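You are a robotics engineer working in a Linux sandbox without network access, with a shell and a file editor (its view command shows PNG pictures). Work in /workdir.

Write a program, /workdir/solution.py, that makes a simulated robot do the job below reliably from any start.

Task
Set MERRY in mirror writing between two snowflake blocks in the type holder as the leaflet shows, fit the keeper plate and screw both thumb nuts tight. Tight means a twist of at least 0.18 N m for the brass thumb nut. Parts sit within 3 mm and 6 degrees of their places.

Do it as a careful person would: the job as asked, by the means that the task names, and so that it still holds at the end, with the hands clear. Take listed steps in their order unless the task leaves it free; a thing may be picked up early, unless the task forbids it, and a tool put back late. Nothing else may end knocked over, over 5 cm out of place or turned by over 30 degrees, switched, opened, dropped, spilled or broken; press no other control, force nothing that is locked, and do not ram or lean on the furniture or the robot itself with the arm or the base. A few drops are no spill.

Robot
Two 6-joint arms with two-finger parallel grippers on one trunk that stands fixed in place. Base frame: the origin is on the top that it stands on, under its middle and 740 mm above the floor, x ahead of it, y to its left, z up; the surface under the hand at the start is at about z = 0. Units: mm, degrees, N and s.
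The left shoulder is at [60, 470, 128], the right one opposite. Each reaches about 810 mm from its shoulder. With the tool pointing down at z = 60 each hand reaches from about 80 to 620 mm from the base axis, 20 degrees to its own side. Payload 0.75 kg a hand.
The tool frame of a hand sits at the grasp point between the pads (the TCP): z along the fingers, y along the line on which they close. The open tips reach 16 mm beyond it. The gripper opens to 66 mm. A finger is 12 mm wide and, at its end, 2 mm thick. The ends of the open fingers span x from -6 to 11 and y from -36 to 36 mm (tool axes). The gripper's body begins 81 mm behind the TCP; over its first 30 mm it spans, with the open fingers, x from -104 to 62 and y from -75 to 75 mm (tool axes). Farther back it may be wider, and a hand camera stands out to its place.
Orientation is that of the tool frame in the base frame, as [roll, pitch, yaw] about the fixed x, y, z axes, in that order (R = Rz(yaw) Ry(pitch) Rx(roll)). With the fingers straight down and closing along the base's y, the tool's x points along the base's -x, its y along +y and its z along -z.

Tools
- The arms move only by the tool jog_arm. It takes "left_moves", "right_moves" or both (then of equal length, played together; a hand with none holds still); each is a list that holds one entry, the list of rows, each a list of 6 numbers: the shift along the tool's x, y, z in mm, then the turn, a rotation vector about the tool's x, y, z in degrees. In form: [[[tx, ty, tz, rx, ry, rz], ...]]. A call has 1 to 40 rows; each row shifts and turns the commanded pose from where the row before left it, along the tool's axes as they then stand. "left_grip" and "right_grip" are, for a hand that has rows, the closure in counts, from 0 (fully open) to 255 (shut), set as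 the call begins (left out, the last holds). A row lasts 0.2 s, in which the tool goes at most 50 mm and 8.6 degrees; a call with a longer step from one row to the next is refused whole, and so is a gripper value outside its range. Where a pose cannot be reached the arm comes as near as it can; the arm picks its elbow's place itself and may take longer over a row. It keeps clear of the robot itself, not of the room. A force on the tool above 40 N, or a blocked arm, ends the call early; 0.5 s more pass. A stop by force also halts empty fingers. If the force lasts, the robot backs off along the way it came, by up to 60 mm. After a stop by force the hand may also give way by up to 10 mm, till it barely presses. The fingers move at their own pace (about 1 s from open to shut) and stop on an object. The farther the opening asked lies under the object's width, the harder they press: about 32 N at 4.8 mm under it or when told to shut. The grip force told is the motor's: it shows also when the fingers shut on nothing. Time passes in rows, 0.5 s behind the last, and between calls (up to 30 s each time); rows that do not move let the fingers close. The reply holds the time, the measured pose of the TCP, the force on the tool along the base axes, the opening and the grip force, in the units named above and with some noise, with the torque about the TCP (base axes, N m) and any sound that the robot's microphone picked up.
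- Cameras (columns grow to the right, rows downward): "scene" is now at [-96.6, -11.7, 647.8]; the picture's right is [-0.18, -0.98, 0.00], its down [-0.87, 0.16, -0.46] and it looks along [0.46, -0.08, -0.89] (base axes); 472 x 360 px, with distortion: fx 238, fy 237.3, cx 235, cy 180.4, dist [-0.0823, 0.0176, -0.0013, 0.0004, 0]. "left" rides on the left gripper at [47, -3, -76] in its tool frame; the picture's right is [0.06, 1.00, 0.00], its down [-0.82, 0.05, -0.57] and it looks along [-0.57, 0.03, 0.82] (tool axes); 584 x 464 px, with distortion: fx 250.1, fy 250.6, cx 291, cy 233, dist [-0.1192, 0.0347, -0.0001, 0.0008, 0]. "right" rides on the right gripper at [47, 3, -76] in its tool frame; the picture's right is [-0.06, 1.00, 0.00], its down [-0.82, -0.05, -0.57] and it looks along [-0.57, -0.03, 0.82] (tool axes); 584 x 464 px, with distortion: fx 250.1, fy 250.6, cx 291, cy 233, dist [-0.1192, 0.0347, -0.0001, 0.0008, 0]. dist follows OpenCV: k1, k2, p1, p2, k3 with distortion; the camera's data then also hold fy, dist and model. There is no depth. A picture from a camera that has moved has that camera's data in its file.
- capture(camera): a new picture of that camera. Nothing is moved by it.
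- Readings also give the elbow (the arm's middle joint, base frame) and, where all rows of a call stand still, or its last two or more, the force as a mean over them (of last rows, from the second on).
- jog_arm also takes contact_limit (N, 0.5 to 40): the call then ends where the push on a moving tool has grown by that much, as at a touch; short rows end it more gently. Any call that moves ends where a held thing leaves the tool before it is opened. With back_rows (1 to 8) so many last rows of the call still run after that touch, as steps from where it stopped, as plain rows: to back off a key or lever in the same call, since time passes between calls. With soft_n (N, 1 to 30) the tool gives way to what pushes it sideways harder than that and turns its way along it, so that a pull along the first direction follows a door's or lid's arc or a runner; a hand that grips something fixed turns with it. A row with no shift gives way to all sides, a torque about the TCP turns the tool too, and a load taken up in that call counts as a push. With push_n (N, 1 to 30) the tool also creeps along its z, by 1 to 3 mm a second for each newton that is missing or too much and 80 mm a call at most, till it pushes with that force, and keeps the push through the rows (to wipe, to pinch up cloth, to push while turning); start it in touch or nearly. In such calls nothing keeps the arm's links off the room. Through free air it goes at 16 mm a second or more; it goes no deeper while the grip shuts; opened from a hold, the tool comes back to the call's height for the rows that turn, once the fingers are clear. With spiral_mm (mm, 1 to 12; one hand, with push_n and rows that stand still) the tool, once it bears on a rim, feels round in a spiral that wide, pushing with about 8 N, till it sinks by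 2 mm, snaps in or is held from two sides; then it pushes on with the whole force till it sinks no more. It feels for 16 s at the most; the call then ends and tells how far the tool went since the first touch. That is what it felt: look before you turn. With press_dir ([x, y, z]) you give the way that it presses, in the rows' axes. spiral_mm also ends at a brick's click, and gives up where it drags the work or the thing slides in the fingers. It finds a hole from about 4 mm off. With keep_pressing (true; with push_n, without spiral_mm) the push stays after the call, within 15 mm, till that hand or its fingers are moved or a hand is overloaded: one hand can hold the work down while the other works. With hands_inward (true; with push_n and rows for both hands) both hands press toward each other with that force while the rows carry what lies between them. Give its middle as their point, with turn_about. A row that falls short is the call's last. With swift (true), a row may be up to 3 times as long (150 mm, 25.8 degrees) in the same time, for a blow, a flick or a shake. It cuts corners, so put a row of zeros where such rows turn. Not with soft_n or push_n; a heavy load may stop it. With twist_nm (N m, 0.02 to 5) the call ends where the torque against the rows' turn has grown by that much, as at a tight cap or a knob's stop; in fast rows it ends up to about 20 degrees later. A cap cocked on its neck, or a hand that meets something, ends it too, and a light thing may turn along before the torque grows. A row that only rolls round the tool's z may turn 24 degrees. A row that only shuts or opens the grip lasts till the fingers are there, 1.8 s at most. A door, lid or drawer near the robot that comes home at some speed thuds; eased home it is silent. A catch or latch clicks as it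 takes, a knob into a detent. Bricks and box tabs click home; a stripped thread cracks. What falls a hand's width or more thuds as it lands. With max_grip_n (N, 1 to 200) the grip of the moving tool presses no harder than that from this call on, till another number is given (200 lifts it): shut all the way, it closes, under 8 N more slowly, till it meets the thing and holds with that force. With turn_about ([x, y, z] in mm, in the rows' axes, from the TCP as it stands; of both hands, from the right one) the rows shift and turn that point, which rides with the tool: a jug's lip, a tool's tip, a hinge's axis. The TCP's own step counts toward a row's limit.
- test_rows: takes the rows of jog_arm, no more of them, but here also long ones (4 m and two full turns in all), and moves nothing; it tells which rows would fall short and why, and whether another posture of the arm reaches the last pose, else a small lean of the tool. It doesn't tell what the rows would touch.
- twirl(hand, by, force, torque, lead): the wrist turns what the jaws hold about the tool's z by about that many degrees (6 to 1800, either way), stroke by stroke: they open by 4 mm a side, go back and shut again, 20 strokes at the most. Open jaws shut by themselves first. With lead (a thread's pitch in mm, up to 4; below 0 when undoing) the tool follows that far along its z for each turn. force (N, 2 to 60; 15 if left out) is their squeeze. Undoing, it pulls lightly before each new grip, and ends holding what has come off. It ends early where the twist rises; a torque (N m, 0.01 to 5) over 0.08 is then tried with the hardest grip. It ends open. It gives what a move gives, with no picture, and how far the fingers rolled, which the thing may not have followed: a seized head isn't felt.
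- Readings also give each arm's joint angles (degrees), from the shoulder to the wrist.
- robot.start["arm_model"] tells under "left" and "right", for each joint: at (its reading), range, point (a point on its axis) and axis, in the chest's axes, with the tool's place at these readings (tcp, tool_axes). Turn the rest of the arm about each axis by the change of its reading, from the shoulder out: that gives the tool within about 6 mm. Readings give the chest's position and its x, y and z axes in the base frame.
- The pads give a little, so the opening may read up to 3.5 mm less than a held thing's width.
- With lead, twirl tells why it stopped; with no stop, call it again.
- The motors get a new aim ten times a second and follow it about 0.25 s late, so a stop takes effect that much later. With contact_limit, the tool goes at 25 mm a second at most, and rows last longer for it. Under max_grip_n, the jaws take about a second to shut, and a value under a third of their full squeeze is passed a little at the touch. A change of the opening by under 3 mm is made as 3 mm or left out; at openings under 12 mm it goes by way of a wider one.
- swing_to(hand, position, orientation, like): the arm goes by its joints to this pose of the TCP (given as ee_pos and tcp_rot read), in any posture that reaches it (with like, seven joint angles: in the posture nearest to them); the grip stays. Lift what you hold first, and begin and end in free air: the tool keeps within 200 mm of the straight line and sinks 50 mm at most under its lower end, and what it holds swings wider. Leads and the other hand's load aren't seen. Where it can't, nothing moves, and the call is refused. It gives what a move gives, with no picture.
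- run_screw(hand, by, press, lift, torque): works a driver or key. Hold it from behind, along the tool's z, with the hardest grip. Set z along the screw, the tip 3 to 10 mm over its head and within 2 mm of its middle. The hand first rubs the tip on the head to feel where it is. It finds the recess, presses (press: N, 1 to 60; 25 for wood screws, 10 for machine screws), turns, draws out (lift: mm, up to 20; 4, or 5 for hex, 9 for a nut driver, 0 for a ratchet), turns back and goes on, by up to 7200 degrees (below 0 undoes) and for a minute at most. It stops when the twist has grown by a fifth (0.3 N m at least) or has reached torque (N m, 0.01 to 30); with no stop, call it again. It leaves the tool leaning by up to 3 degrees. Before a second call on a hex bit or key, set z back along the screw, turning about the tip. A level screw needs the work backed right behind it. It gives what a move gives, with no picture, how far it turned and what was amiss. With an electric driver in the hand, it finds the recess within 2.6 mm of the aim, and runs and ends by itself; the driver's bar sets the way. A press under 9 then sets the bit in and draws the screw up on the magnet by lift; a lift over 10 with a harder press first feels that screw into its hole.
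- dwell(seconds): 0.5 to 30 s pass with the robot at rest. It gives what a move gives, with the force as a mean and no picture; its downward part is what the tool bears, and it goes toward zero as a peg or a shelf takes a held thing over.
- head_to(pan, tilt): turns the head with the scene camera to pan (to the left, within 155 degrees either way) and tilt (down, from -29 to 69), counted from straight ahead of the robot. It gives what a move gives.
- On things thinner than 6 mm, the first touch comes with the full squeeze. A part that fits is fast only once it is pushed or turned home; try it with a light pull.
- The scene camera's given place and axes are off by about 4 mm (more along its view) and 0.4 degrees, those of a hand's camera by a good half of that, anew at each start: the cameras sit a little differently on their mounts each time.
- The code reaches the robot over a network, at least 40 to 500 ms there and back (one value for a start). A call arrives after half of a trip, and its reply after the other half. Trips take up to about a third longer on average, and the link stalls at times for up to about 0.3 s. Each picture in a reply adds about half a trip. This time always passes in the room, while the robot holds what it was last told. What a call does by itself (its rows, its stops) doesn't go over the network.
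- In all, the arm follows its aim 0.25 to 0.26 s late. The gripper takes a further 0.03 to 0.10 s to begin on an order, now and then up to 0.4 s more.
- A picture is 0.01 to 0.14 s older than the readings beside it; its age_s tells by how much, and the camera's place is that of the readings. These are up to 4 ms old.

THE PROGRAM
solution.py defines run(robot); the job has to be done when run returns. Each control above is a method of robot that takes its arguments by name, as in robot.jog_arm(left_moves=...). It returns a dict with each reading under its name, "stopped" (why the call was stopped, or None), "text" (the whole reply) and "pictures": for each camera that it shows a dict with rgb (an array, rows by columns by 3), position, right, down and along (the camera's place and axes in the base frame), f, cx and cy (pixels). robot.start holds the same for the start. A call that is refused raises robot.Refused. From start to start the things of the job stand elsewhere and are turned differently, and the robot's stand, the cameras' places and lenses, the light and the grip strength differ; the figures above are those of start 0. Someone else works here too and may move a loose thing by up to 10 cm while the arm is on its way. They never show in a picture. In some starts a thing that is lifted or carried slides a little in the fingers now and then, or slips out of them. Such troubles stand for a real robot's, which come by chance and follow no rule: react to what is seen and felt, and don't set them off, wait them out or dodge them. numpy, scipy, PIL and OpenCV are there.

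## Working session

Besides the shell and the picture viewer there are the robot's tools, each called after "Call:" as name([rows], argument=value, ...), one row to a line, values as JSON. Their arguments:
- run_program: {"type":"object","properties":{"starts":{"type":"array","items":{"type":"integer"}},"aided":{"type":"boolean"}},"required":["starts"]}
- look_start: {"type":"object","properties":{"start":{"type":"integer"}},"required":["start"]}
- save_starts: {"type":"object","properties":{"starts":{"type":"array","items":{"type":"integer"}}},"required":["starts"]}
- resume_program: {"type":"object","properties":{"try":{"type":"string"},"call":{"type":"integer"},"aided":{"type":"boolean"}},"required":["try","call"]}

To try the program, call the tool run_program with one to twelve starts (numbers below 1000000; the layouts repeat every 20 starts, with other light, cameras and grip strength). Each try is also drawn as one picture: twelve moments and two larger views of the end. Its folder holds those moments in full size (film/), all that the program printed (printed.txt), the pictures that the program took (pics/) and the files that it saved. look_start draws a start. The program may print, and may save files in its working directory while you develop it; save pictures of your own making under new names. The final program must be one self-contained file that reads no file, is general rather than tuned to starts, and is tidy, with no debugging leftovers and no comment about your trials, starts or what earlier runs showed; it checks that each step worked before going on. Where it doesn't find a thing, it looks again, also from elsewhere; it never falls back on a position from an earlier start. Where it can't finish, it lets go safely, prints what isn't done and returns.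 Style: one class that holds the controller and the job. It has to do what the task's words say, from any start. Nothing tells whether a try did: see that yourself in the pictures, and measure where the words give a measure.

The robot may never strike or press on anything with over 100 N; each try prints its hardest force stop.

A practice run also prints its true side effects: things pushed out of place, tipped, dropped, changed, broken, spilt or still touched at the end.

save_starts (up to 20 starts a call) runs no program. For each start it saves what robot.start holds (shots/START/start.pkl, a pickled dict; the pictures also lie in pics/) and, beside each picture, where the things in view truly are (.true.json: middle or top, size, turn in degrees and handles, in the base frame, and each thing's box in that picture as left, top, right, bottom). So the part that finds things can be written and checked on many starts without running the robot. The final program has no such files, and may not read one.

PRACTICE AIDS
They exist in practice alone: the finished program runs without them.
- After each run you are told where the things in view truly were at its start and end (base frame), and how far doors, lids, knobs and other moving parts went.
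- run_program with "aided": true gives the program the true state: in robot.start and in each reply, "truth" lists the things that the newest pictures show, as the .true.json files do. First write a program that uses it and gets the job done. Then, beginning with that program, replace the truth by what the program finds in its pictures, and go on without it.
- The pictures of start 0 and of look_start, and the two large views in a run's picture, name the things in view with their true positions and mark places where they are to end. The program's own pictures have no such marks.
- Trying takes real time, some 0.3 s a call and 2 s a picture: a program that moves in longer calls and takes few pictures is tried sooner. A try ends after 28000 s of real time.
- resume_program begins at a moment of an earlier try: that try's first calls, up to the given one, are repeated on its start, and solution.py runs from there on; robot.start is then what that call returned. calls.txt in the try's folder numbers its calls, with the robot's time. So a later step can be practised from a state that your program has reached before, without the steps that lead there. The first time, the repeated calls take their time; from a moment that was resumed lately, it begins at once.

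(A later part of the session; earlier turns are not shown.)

Call:
run_program(starts=[0,1,2,4,5,7,14,18], aided=true)

```text
start 0: the program ran to its end; ended at 427 s after 332 calls; force stops 0; side effects: none; picture: runs/031_start0/film.png
truly, at the start (base frame, mm): snowflake type block middle [283.0, 135.0, 20.0], turned -105.0 degrees; letter m type block middle [164.0, 200.0, 20.0], turned -90.0 degrees; letter e type block middle [350.0, 200.0, 20.0], turned -90.0 degrees; letter r type block middle [181.0, 101.0, 20.0], turned -117.0 degrees; letter r type block middle [350.0, 148.0, 20.0], turned -90.0 degrees; letter y type block middle [226.0, 200.0, 20.0], turned -90.0 degrees; snowflake type block middle [164.0, 148.0, 20.0], turned -90.0 degrees; keeper plate middle [355.0, -100.0, 23.0], turned -90.0 degrees; brass thumb nut middle [280.0, -275.0, 16.0], turned -90.0 degrees; brass thumb nut middle [223.0, -258.0, 16.0], turned -101.0 degrees; leaflet middle [531.0, -83.0, 133.0], turned -91.0 degrees; iron type holder middle [250.0, -60.0, 26.0], turned -90.0 degrees; type project board middle [250.0, -60.0, 10.0], turned -90.0 degrees; letter n type block middle [288.0, 200.0, 20.0], turned -90.0 degrees; letter l type block middle [226.0, 148.0, 20.0], turned -90.0 degrees
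truly, at the end (base frame, mm): snowflake type block middle [249.0, -127.0, 26.0], turned -90.0 degrees; letter m type block middle [250.0, -105.0, 26.0], turned -90.0 degrees; letter e type block middle [250.0, -83.0, 26.0], turned -90.0 degrees; letter r type block middle [250.0, -61.0, 26.0], turned -90.0 degrees; letter r type block middle [249.0, -40.0, 26.0], turned -90.0 degrees; letter y type block middle [249.0, -18.0, 26.0], turned -90.0 degrees; snowflake type block middle [249.0, 4.0, 26.0], turned -90.0 degrees; keeper plate middle [282.0, -69.0, 26.0], turned -94.0 degrees; brass thumb nut middle [280.0, -275.0, 16.0], turned -90.0 degrees; brass thumb nut middle [223.0, -258.0, 16.0], turned -100.0 degrees; letter n type block middle [288.0, 200.0, 20.0], turned -90.0 degrees; tin middle [125.0, -655.0, 12.0], turned -90.0 degrees; letter l type block middle [226.0, 148.0, 20.0], turned -90.0 degrees; snowman middle [30.0, -650.0, 31.0], turned -90.0 degrees; iron type holder middle [250.0, -60.0, 26.0], turned -90.0 degrees; type project board middle [250.0, -60.0, 10.0], turned -90.0 degrees
Trouble: the M is no longer where it was seen
Trouble: test drop
Trouble: there is no room to grip the fallen keeper plate
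Trouble: there is no room to grip the fallen keeper plate
Trouble: there is no room to grip the fallen keeper plate
Trouble: there is no room to grip the fallen keeper plate
Trouble: there is no room to grip the fallen keeper plate
Trouble: there is no room to grip the fallen keeper plate
Trouble: there is no room to grip the fallen keeper plate
Trouble: there is no room to grip the fallen keeper plate
Trouble: there is no room to grip the fallen keeper plate
Trouble: there is no room to grip the fallen keeper plate
Trouble: there is no room to grip the fallen keeper plate
Not done: fitting the keeper plate, tightening the right thumb nut, tightening the left thumb nut

start 1: the program ran to its end; ended at 520 s after 382 calls; force stops 0; side effects: none; picture: runs/031_start1/film.png
truly, at the start (base frame, mm): snowflake type block middle [388.0, 198.0, 20.0], turned -90.0 degrees; letter m type block middle [264.0, 250.0, 20.0], turned -90.0 degrees; letter e type block middle [435.0, 257.0, 20.0], turned -13.0 degrees; letter r type block middle [264.0, 146.0, 20.0], turned -90.0 degrees; letter r type block middle [450.0, 198.0, 20.0], turned -90.0 degrees; letter y type block middle [326.0, 250.0, 20.0], turned -90.0 degrees; snowflake type block middle [264.0, 198.0, 20.0], turned -90.0 degrees; keeper plate middle [455.0, -50.0, 23.0], turned -90.0 degrees; brass thumb nut middle [380.0, -225.0, 16.0], turned -90.0 degrees; brass thumb nut middle [310.0, -225.0, 16.0], turned -90.0 degrees; letter n type block middle [388.0, 250.0, 20.0], turned -90.0 degrees; letter l type block middle [326.0, 198.0, 20.0], turned -90.0 degrees; tin middle [225.0, -605.0, 12.0], turned -90.0 degrees; iron type holder middle [350.0, -10.0, 26.0], turned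 -90.0 degrees; type project board middle [350.0, -10.0, 10.0], turned -90.0 degrees; leaflet middle [622.0, -75.0, 133.0], turned -88.0 degrees
truly, at the end (base frame, mm): snowflake type block middle [349.0, -77.0, 26.0], turned -90.0 degrees; letter m type block middle [349.0, -55.0, 26.0], turned -90.0 degrees; letter e type block middle [349.0, -33.0, 26.0], turned -90.0 degrees; letter r type block middle [349.0, -11.0, 26.0], turned -90.0 degrees; letter r type block middle [349.0, 10.0, 26.0], turned -90.0 degrees; letter y type block middle [349.0, 32.0, 26.0], turned -90.0 degrees; snowflake type block middle [349.0, 56.0, 26.0], turned -90.0 degrees; keeper plate middle [426.0, 18.0, 18.0], turned -90.0 degrees; brass thumb nut middle [380.0, -225.0, 16.0], turned -90.0 degrees; brass thumb nut middle [310.0, -225.0, 16.0], turned -90.0 degrees; tin middle [225.0, -605.0, 12.0], turned -90.0 degrees; snowman middle [130.0, -600.0, 31.0], turned -90.0 degrees; letter n type block middle [388.0, 250.0, 20.0], turned -90.0 degrees; letter l type block middle [326.0, 198.0, 20.0], turned -90.0 degrees; cube middle [35.0, -605.0, 18.0], turned -78.0 degrees
Trouble: test drop
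Trouble: the fingers have missed the fallen keeper plate
Trouble: there is no room to grip the fallen keeper plate
Trouble: there is no room to grip the fallen keeper plate
Trouble: there is no room to grip the fallen keeper plate
Trouble: there is no room to grip the fallen keeper plate
Trouble: there is no room to grip the fallen keeper plate
Trouble: there is no room to grip the fallen keeper plate
Trouble: there is no room to grip the fallen keeper plate
Trouble: there is no room to grip the fallen keeper plate
Trouble: there is no room to grip the fallen keeper plate
Trouble: there is no room to grip the fallen keeper plate
Not done: fitting the keeper plate, tightening the right thumb nut, tightening the left thumb nut

start 2: the program ran to its end; ended at 921 s after 550 calls; force stops 0; side effects: none; picture: runs/031_start2/film.png
truly, at the start (base frame, mm): snowflake type block middle [291.0, 158.0, 20.0], turned -131.0 degrees; letter m type block middle [176.0, 214.0, 20.0], turned 123.0 degrees; letter e type block middle [350.0, 200.0, 20.0], turned -90.0 degrees; letter r type block middle [164.0, 96.0, 20.0], turned -90.0 degrees; letter r type block middle [350.0, 148.0, 20.0], turned -90.0 degrees; letter y type block middle [226.0, 200.0, 20.0], turned -90.0 degrees; snowflake type block middle [178.0, 142.0, 20.0], turned 17.0 degrees; keeper plate middle [355.0, -100.0, 23.0], turned -90.0 degrees; brass thumb nut middle [280.0, -275.0, 16.0], turned -90.0 degrees; brass thumb nut middle [210.0, -275.0, 16.0], turned -90.0 degrees; letter n type block middle [288.0, 200.0, 20.0], turned -90.0 degrees; iron type holder middle [250.0, -60.0, 26.0], turned -90.0 degrees; letter l type block middle [226.0, 148.0, 20.0], turned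 -90.0 degrees; type project board middle [250.0, -60.0, 10.0], turned -90.0 degrees; leaflet middle [519.0, 9.0, 133.0], turned -88.0 degrees
truly, at the end (base frame, mm): snowflake type block middle [249.0, 6.0, 25.0], turned -90.0 degrees; letter m type block middle [249.0, -104.0, 25.0], turned -90.0 degrees; letter e type block middle [249.0, -82.0, 25.0], turned -90.0 degrees; letter r type block middle [249.0, -60.0, 25.0], turned -90.0 degrees; letter r type block middle [249.0, -38.0, 25.0], turned -90.0 degrees; letter y type block middle [249.0, -17.0, 25.0], turned -90.0 degrees; snowflake type block middle [249.0, -126.0, 25.0], turned 90.0 degrees; keeper plate middle [249.0, -59.0, 22.0], turned -90.0 degrees; brass thumb nut middle [248.0, -171.0, 32.0], turned -177.0 degrees; brass thumb nut middle [249.0, 53.0, 32.0], turned -111.0 degrees; letter n type block middle [287.0, 200.0, 20.0], turned -90.0 degrees; tin middle [125.0, -655.0, 12.0], turned -90.0 degrees; letter l type block middle [225.0, 148.0, 20.0], turned -90.0 degrees; snowman middle [30.0, -650.0, 31.0], turned -90.0 degrees; iron type holder middle [249.0, -59.0, 26.0], turned -90.0 degrees; type project board middle [249.0, -60.0, 10.0], turned -90.0 degrees
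Trouble: test drop
Done.

start 4: the program ran to its end; ended at 901 s after 557 calls; force stops 0; side effects: none; picture: runs/031_start4/film.png
truly, at the start (base frame, mm): snowflake type block middle [288.0, 148.0, 20.0], turned -90.0 degrees; letter m type block middle [164.0, 200.0, 20.0], turned -90.0 degrees; letter e type block middle [350.0, 200.0, 20.0], turned -90.0 degrees; letter r type block middle [164.0, 96.0, 20.0], turned -90.0 degrees; letter r type block middle [350.0, 148.0, 20.0], turned -90.0 degrees; letter y type block middle [226.0, 200.0, 20.0], turned -90.0 degrees; snowflake type block middle [173.0, 161.0, 20.0], turned 108.0 degrees; keeper plate middle [355.0, -100.0, 23.0], turned -90.0 degrees; brass thumb nut middle [280.0, -275.0, 16.0], turned -90.0 degrees; brass thumb nut middle [191.0, -295.0, 16.0], turned -122.0 degrees; iron type holder middle [250.0, -60.0, 26.0], turned -90.0 degrees; leaflet middle [526.0, -132.0, 133.0], turned -89.0 degrees; type project board middle [250.0, -60.0, 10.0], turned -90.0 degrees; letter n type block middle [288.0, 200.0, 20.0], turned -90.0 degrees; letter l type block middle [226.0, 148.0, 20.0], turned -90.0 degrees
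truly, at the end (base frame, mm): snowflake type block middle [248.0, -126.0, 25.0], turned -90.0 degrees; letter m type block middle [248.0, -105.0, 25.0], turned -90.0 degrees; letter e type block middle [248.0, -83.0, 25.0], turned -90.0 degrees; letter r type block middle [248.0, -61.0, 25.0], turned -90.0 degrees; letter r type block middle [248.0, -39.0, 25.0], turned -90.0 degrees; letter y type block middle [248.0, -17.0, 25.0], turned -90.0 degrees; snowflake type block middle [248.0, 5.0, 25.0], turned 90.0 degrees; keeper plate middle [249.0, -60.0, 22.0], turned -90.0 degrees; brass thumb nut middle [247.0, -172.0, 32.0], turned -174.0 degrees; brass thumb nut middle [248.0, 52.0, 32.0], turned -132.0 degrees; letter n type block middle [287.0, 200.0, 20.0], turned -90.0 degrees; tin middle [125.0, -655.0, 12.0], turned -90.0 degrees; letter l type block middle [225.0, 148.0, 20.0], turned -90.0 degrees; snowman middle [30.0, -650.0, 31.0], turned -90.0 degrees; leaflet middle [526.0, -132.0, 133.0], turned -89.0 degrees; iron type holder middle [248.0, -60.0, 26.0], turned -90.0 degrees
Trouble: test drop
Done.

start 5: the program ran to its end; ended at 828 s after 582 calls; force stops 0; side effects: none; picture: runs/031_start5/film.png
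truly, at the start (base frame, mm): snowflake type block middle [288.0, 148.0, 20.0], turned -90.0 degrees; letter m type block middle [164.0, 200.0, 20.0], turned -90.0 degrees; letter e type block middle [350.0, 200.0, 20.0], turned -90.0 degrees; letter r type block middle [164.0, 96.0, 20.0], turned -90.0 degrees; letter r type block middle [350.0, 148.0, 20.0], turned -90.0 degrees; letter y type block middle [226.0, 200.0, 20.0], turned -90.0 degrees; snowflake type block middle [164.0, 148.0, 20.0], turned -90.0 degrees; keeper plate middle [355.0, -100.0, 23.0], turned -90.0 degrees; brass thumb nut middle [280.0, -275.0, 16.0], turned -90.0 degrees; brass thumb nut middle [210.0, -275.0, 16.0], turned -90.0 degrees; iron type holder middle [250.0, -60.0, 26.0], turned -90.0 degrees; type project board middle [250.0, -60.0, 10.0], turned -90.0 degrees; letter n type block middle [288.0, 200.0, 20.0], turned -90.0 degrees; leaflet middle [524.0, 16.0, 133.0], turned -91.0 degrees; letter l type block middle [226.0, 148.0, 20.0], turned -90.0 degrees
truly, at the end (base frame, mm): snowflake type block middle [249.0, -125.0, 25.0], turned -90.0 degrees; letter m type block middle [249.0, -103.0, 25.0], turned -90.0 degrees; letter e type block middle [249.0, -81.0, 25.0], turned -90.0 degrees; letter r type block middle [249.0, -60.0, 25.0], turned -90.0 degrees; letter r type block middle [249.0, -38.0, 25.0], turned -90.0 degrees; letter y type block middle [249.0, -16.0, 25.0], turned -90.0 degrees; snowflake type block middle [249.0, 7.0, 25.0], turned -90.0 degrees; keeper plate middle [250.0, -58.0, 22.0], turned -90.0 degrees; brass thumb nut middle [249.0, -171.0, 32.0], turned -178.0 degrees; brass thumb nut middle [249.0, 53.0, 32.0], turned -97.0 degrees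; letter n type block middle [287.0, 201.0, 20.0], turned -90.0 degrees; tin middle [125.0, -655.0, 12.0], turned -90.0 degrees; letter l type block middle [225.0, 149.0, 20.0], turned -90.0 degrees; snowman middle [30.0, -650.0, 31.0], turned -90.0 degrees; iron type holder middle [249.0, -59.0, 26.0], turned -90.0 degrees; type project board middle [249.0, -59.0, 10.0], turned -90.0 degrees
Trouble: test drop
Done.

start 7: the program ran to its end; ended at 824 s after 554 calls; force stops 0; side effects: none; picture: runs/031_start7/film.png
truly, at the start (base frame, mm): snowflake type block middle [288.0, 148.0, 20.0], turned -90.0 degrees; letter m type block middle [164.0, 200.0, 20.0], turned -90.0 degrees; letter e type block middle [350.0, 200.0, 20.0], turned -90.0 degrees; letter r type block middle [164.0, 96.0, 20.0], turned -90.0 degrees; letter r type block middle [350.0, 148.0, 20.0], turned -90.0 degrees; letter y type block middle [226.0, 200.0, 20.0], turned -90.0 degrees; snowflake type block middle [164.0, 148.0, 20.0], turned -90.0 degrees; keeper plate middle [355.0, -100.0, 23.0], turned -90.0 degrees; brass thumb nut middle [280.0, -275.0, 16.0], turned -90.0 degrees; brass thumb nut middle [210.0, -275.0, 16.0], turned -90.0 degrees; leaflet middle [525.0, -75.0, 133.0], turned -87.0 degrees; iron type holder middle [250.0, -60.0, 26.0], turned -90.0 degrees; letter n type block middle [288.0, 200.0, 20.0], turned -90.0 degrees; type project board middle [250.0, -60.0, 10.0], turned -90.0 degrees; letter l type block middle [226.0, 148.0, 20.0], turned -90.0 degrees
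truly, at the end (base frame, mm): snowflake type block middle [249.0, -125.0, 25.0], turned -90.0 degrees; letter m type block middle [249.0, -103.0, 25.0], turned -90.0 degrees; letter e type block middle [249.0, -81.0, 25.0], turned -90.0 degrees; letter r type block middle [249.0, -60.0, 25.0], turned -90.0 degrees; letter r type block middle [249.0, -38.0, 25.0], turned -90.0 degrees; letter y type block middle [249.0, -16.0, 25.0], turned -90.0 degrees; snowflake type block middle [249.0, 6.0, 25.0], turned -90.0 degrees; keeper plate middle [249.0, -58.0, 22.0], turned -90.0 degrees; brass thumb nut middle [249.0, -171.0, 32.0], turned -170.0 degrees; brass thumb nut middle [249.0, 53.0, 32.0], turned -128.0 degrees; letter n type block middle [287.0, 201.0, 20.0], turned -90.0 degrees; tin middle [125.0, -655.0, 12.0], turned -90.0 degrees; letter l type block middle [225.0, 149.0, 20.0], turned -90.0 degrees; iron type holder middle [249.0, -59.0, 26.0], turned -90.0 degrees; type project board middle [249.0, -59.0, 10.0], turned -90.0 degrees
Trouble: test drop
Trouble: the thumb nut is no longer where it was seen
Done.

start 14: the program ran to its end; ended at 887 s after 554 calls; force stops 0; side effects: none; picture: runs/031_start14/film.png
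truly, at the start (base frame, mm): snowflake type block middle [370.0, 180.0, 20.0], turned 168.0 degrees; letter m type block middle [264.0, 250.0, 20.0], turned -90.0 degrees; letter e type block middle [450.0, 250.0, 20.0], turned -90.0 degrees; letter r type block middle [264.0, 146.0, 20.0], turned -90.0 degrees; letter r type block middle [430.0, 178.0, 20.0], turned -91.0 degrees; letter y type block middle [326.0, 250.0, 20.0], turned -90.0 degrees; snowflake type block middle [264.0, 198.0, 20.0], turned -90.0 degrees; keeper plate middle [455.0, -50.0, 23.0], turned -90.0 degrees; brass thumb nut middle [380.0, -225.0, 16.0], turned -90.0 degrees; brass thumb nut middle [310.0, -225.0, 16.0], turned -90.0 degrees; letter l type block middle [326.0, 198.0, 20.0], turned -90.0 degrees; letter n type block middle [388.0, 250.0, 20.0], turned -90.0 degrees; tin middle [225.0, -605.0, 12.0], turned -90.0 degrees; iron type holder middle [350.0, -10.0, 26.0], turned -90.0 degrees; type project board middle [350.0, -10.0, 10.0], turned -90.0 degrees; snowman middle [130.0, -600.0, 31.0], turned -90.0 degrees
truly, at the end (base frame, mm): snowflake type block middle [348.0, -76.0, 25.0], turned 90.0 degrees; letter m type block middle [348.0, -55.0, 25.0], turned -90.0 degrees; letter e type block middle [348.0, -33.0, 25.0], turned -90.0 degrees; letter r type block middle [348.0, -11.0, 25.0], turned -90.0 degrees; letter r type block middle [348.0, 11.0, 25.0], turned -90.0 degrees; letter y type block middle [348.0, 33.0, 25.0], turned -90.0 degrees; snowflake type block middle [349.0, 55.0, 25.0], turned -90.0 degrees; keeper plate middle [349.0, -11.0, 22.0], turned -90.0 degrees; brass thumb nut middle [347.0, -122.0, 32.0], turned -174.0 degrees; brass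 thumb nut middle [348.0, 102.0, 32.0], turned -113.0 degrees; tin middle [225.0, -605.0, 12.0], turned -90.0 degrees; letter n type block middle [387.0, 249.0, 20.0], turned -90.0 degrees; snowman middle [130.0, -600.0, 31.0], turned -90.0 degrees; letter l type block middle [325.0, 197.0, 20.0], turned -90.0 degrees; cube middle [35.0, -605.0, 18.0], turned -78.0 degrees
Trouble: test drop
Done.

start 18: the program ran to its end; ended at 843 s after 538 calls; force stops 0; side effects: none; picture: runs/031_start18/film.png
truly, at the start (base frame, mm): snowflake type block middle [388.0, 198.0, 20.0], turned -90.0 degrees; letter m type block middle [264.0, 250.0, 20.0], turned -90.0 degrees; letter e type block middle [450.0, 250.0, 20.0], turned -90.0 degrees; letter r type block middle [264.0, 146.0, 20.0], turned -90.0 degrees; letter r type block middle [450.0, 198.0, 20.0], turned -90.0 degrees; letter y type block middle [326.0, 250.0, 20.0], turned -90.0 degrees; snowflake type block middle [279.0, 191.0, 20.0], turned 171.0 degrees; keeper plate middle [455.0, -50.0, 23.0], turned -90.0 degrees; brass thumb nut middle [380.0, -225.0, 16.0], turned -90.0 degrees; brass thumb nut middle [310.0, -225.0, 16.0], turned -90.0 degrees; letter l type block middle [326.0, 198.0, 20.0], turned -90.0 degrees; letter n type block middle [388.0, 250.0, 20.0], turned -90.0 degrees; tin middle [225.0, -605.0, 12.0], turned -90.0 degrees; iron type holder middle [350.0, -10.0, 26.0], turned -90.0 degrees; type project board middle [350.0, -10.0, 10.0], turned -90.0 degrees
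truly, at the end (base frame, mm): snowflake type block middle [348.0, -75.0, 25.0], turned -90.0 degrees; letter m type block middle [348.0, -53.0, 25.0], turned -90.0 degrees; letter e type block middle [348.0, -31.0, 25.0], turned -90.0 degrees; letter r type block middle [348.0, -9.0, 25.0], turned -90.0 degrees; letter r type block middle [348.0, 13.0, 25.0], turned -90.0 degrees; letter y type block middle [348.0, 34.0, 25.0], turned -90.0 degrees; snowflake type block middle [348.0, 56.0, 25.0], turned 90.0 degrees; keeper plate middle [349.0, -9.0, 22.0], turned -90.0 degrees; brass thumb nut middle [348.0, -120.0, 32.0], turned -174.0 degrees; brass thumb nut middle [348.0, 104.0, 32.0], turned -113.0 degrees; tin middle [225.0, -605.0, 12.0], turned -90.0 degrees; letter n type block middle [386.0, 251.0, 20.0], turned -90.0 degrees; snowman middle [130.0, -600.0, 31.0], turned -90.0 degrees; letter l type block middle [324.0, 199.0, 20.0], turned -90.0 degrees; cube middle [35.0, -605.0, 18.0], turned -78.0 degrees
Trouble: test drop
Trouble: stopped in row 4 (right hand): the held thing left the tool; the commanded pose is now the measured one
Done.
```

```bash
cd /workdir && ls && wc -l src/* && cat build.sh && cat strip.py && cat dev_plate.py
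```

```text
__pycache__
an1.py
an2.py
an3.py
an4.py
an5.py
build.sh
c1.py
c2.py
core.py
cov.py
dev.py
dev_nut.py
dev_plate.py
dev_short.py
ed.py
f1.py
f2.py
f3.py
final.py
g1.py
geo.py
h1.py
ins.sh
j1.py
j2.py
kin.py
meas1.py
meas2.py
meas3.py
n1.py
n2.py
n3.py
n4.py
n5.py
n6.py
n7.py
o1.py
off.py
p1.py
pics
runs
s1.py
s2.py
s3.py
s4.py
s5.py
shots
sl.py
sm.sh
solution.py
src
start0
strip.py
t1.py
t2.py
tmp
tools.py
tr.py
tv.py
tv1.py
tv2.py
tv3.py
tv4.py
tv5.py
tv6.py
tv7.py
tv8.py
vw.py
x1.py
x2.py
  173 src/a_head.py
  475 src/b_vision.py
   47 src/c_init.py
  230 src/d_arm.py
  580 src/e_job.py
 1505 total
cd /workdir; cat src/a_head.py src/c_init.py src/d_arm.py src/b_vision.py src/e_job.py > core.py
cp core.py solution.py; if [ -n "$1" ]; then cat $1 >> solution.py; fi; python3 -m py_compile solution.py
"""core.py (with logging) -> final.py (without)."""
import re
s = open("core.py").read()
s = s.replace("    def say(self, *words):\n        pass\n\n", "")
s = "".join(l for l in s.splitlines(True) if not l.lstrip().startswith("self.say(") and not l.rstrip().endswith("#DEV"))
open("final.py", "w").write(s)
for i, l in enumerate(s.splitlines(), 1):
    if len(l) > 120 or l != l.rstrip():
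        print(i, len(l), l)


import pickle as _pickle
np.set_printoptions(suppress=True, precision=1, linewidth=220)


class Dev(TypeSetter):
    def __init__(self, robot):
        self.out = open("out.txt", "w")
        self.views = []
        self.jogs = []
        self.calls = 0
        self.last = robot.start
        dev = self

        class Proxy:
            start = robot.start
            Refused = robot.Refused

            def __getattr__(self, name):
                def call(**kw):
                    r = getattr(robot, name)(**kw)
                    dev.calls += 1
                    dev.last = {**dev.last, **r}
                    if name == "capture":
                        dev.picture = r["pictures"][kw["camera"]]
                    if r.get("stopped") and "torque grew" not in r["stopped"]:
                        dev.say("!!", name, [l for l in r["text"].split("\n") if not l.startswith(("left", "right", "chest", "head", "time"))])
                    elif "sound" in r["text"] or "heard" in r["text"] or "short" in r["text"]:
                        dev.say("!!", name, [l for l in r["text"].split("\n") if not l.startswith(("left", "right", "chest", "head", "time"))])
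                    return r
                return call
        super().__init__(Proxy())

    def say(self, *words):
        print(f"[{self.calls} v{len(self.views) - 1}]", *[f"{w:.2f}" if isinstance(w, float) else str(w).replace("np.float64", "") for w in words], file=self.out, flush=True)

    def jog(self, arm, commands, **options):
        import sys
        rec = dict(call=self.calls, arm=arm.name, who=sys._getframe(1).f_code.co_name, q0=arm.joints.copy(), lead=arm.lead.copy(), c0=arm.command.copy(),
                   c1=commands[-1].copy() if commands else arm.command.copy(), n=len(commands), load=arm.load.kind if arm.load else None)
        try:
            return super().jog(arm, commands, **options)
        finally:
            rec.update(q1=arm.joints.copy(), force=self.last.get(arm.name + "_force"))
            self.jogs.append(rec)

    def look(self, arm):
        before, calls = self.tool(arm), self.calls
        view = super().look(arm)
        jump = offset(before, view.tool)
        votes = getattr(view, "votes", None)
        if np.abs(jump).max() > 4 or self.calls > calls + 1 or votes is not None and (votes[0][0] != 12 or votes[1][0] - votes[1][1] < 60):
            self.say("LOOK", len(self.views), jump, votes, self.calls - calls, self.board[:3, 3], getattr(view, "quality", None))
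        self.views.append(dict(call=self.calls, arm=arm.name, picture=self.picture, pose=view.pose, tool=view.tool, fixed=view.fixed,
                               gap=arm.gap, mount=arm.mount, bias=arm.bias, board=self.board, truth=self.last.get("truth")))
        if not view.fixed:
            self.say("NOFIX", getattr(view, "quality", None))
        return view


def run(robot):
    dev = Dev(robot)
    try:
        dev.run()
    except Exception:
        import traceback
        dev.say(traceback.format_exc())
    _pickle.dump((dev.jogs, {k: v for k, v in robot.start.items() if k != "pictures"}), open("jogs.pkl", "wb"))
    _pickle.dump(dev.views, open("views.pkl", "wb"))


def true_plate(self):
    T = self.last.get("truth") or []
    return [(placed(np.linalg.inv(self.board), t["centre"]).round().tolist(), round(t["yaw"] + 90), t["tilt"], t["foot_top_z"]) for t in T if "plate" in t["name"]]


def slip_over(self, arm, y, holes):
    if arm.load.kind == PLATE and not getattr(self, "dropped", False):
        self.dropped = True
        rng = np.random.default_rng(int(abs(self.board[0, 3] * 1000)) % 100000)
        share = rng.uniform(0.1, 1.0)
        start = self.tool(arm)
        start[2, 3] = TRAVEL_Z
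        self.move(arm, start)
        goal = self.holding(arm, upright(0, 0, STUD_TOP + 18))
        change = offset(start, goal)
        change[2] = max(change[2], 0)
        self.move(arm, nudged(start, share * change[:3], share * change[3:]))
        self.say("TEST DROP at", offset(np.eye(4), self.tool(arm) @ arm.load.held))
        self.set_gap(arm, 66)
        self.set_gap(arm, 0)
        self.robot.capture(camera=arm.name)
        self.say("TEST truth", true_plate(self))
        raise RuntimeError("test drop")
    return TypeSetter.slip_over_studs(self, arm, y, holes)


Dev.slip_over_studs = slip_over
```

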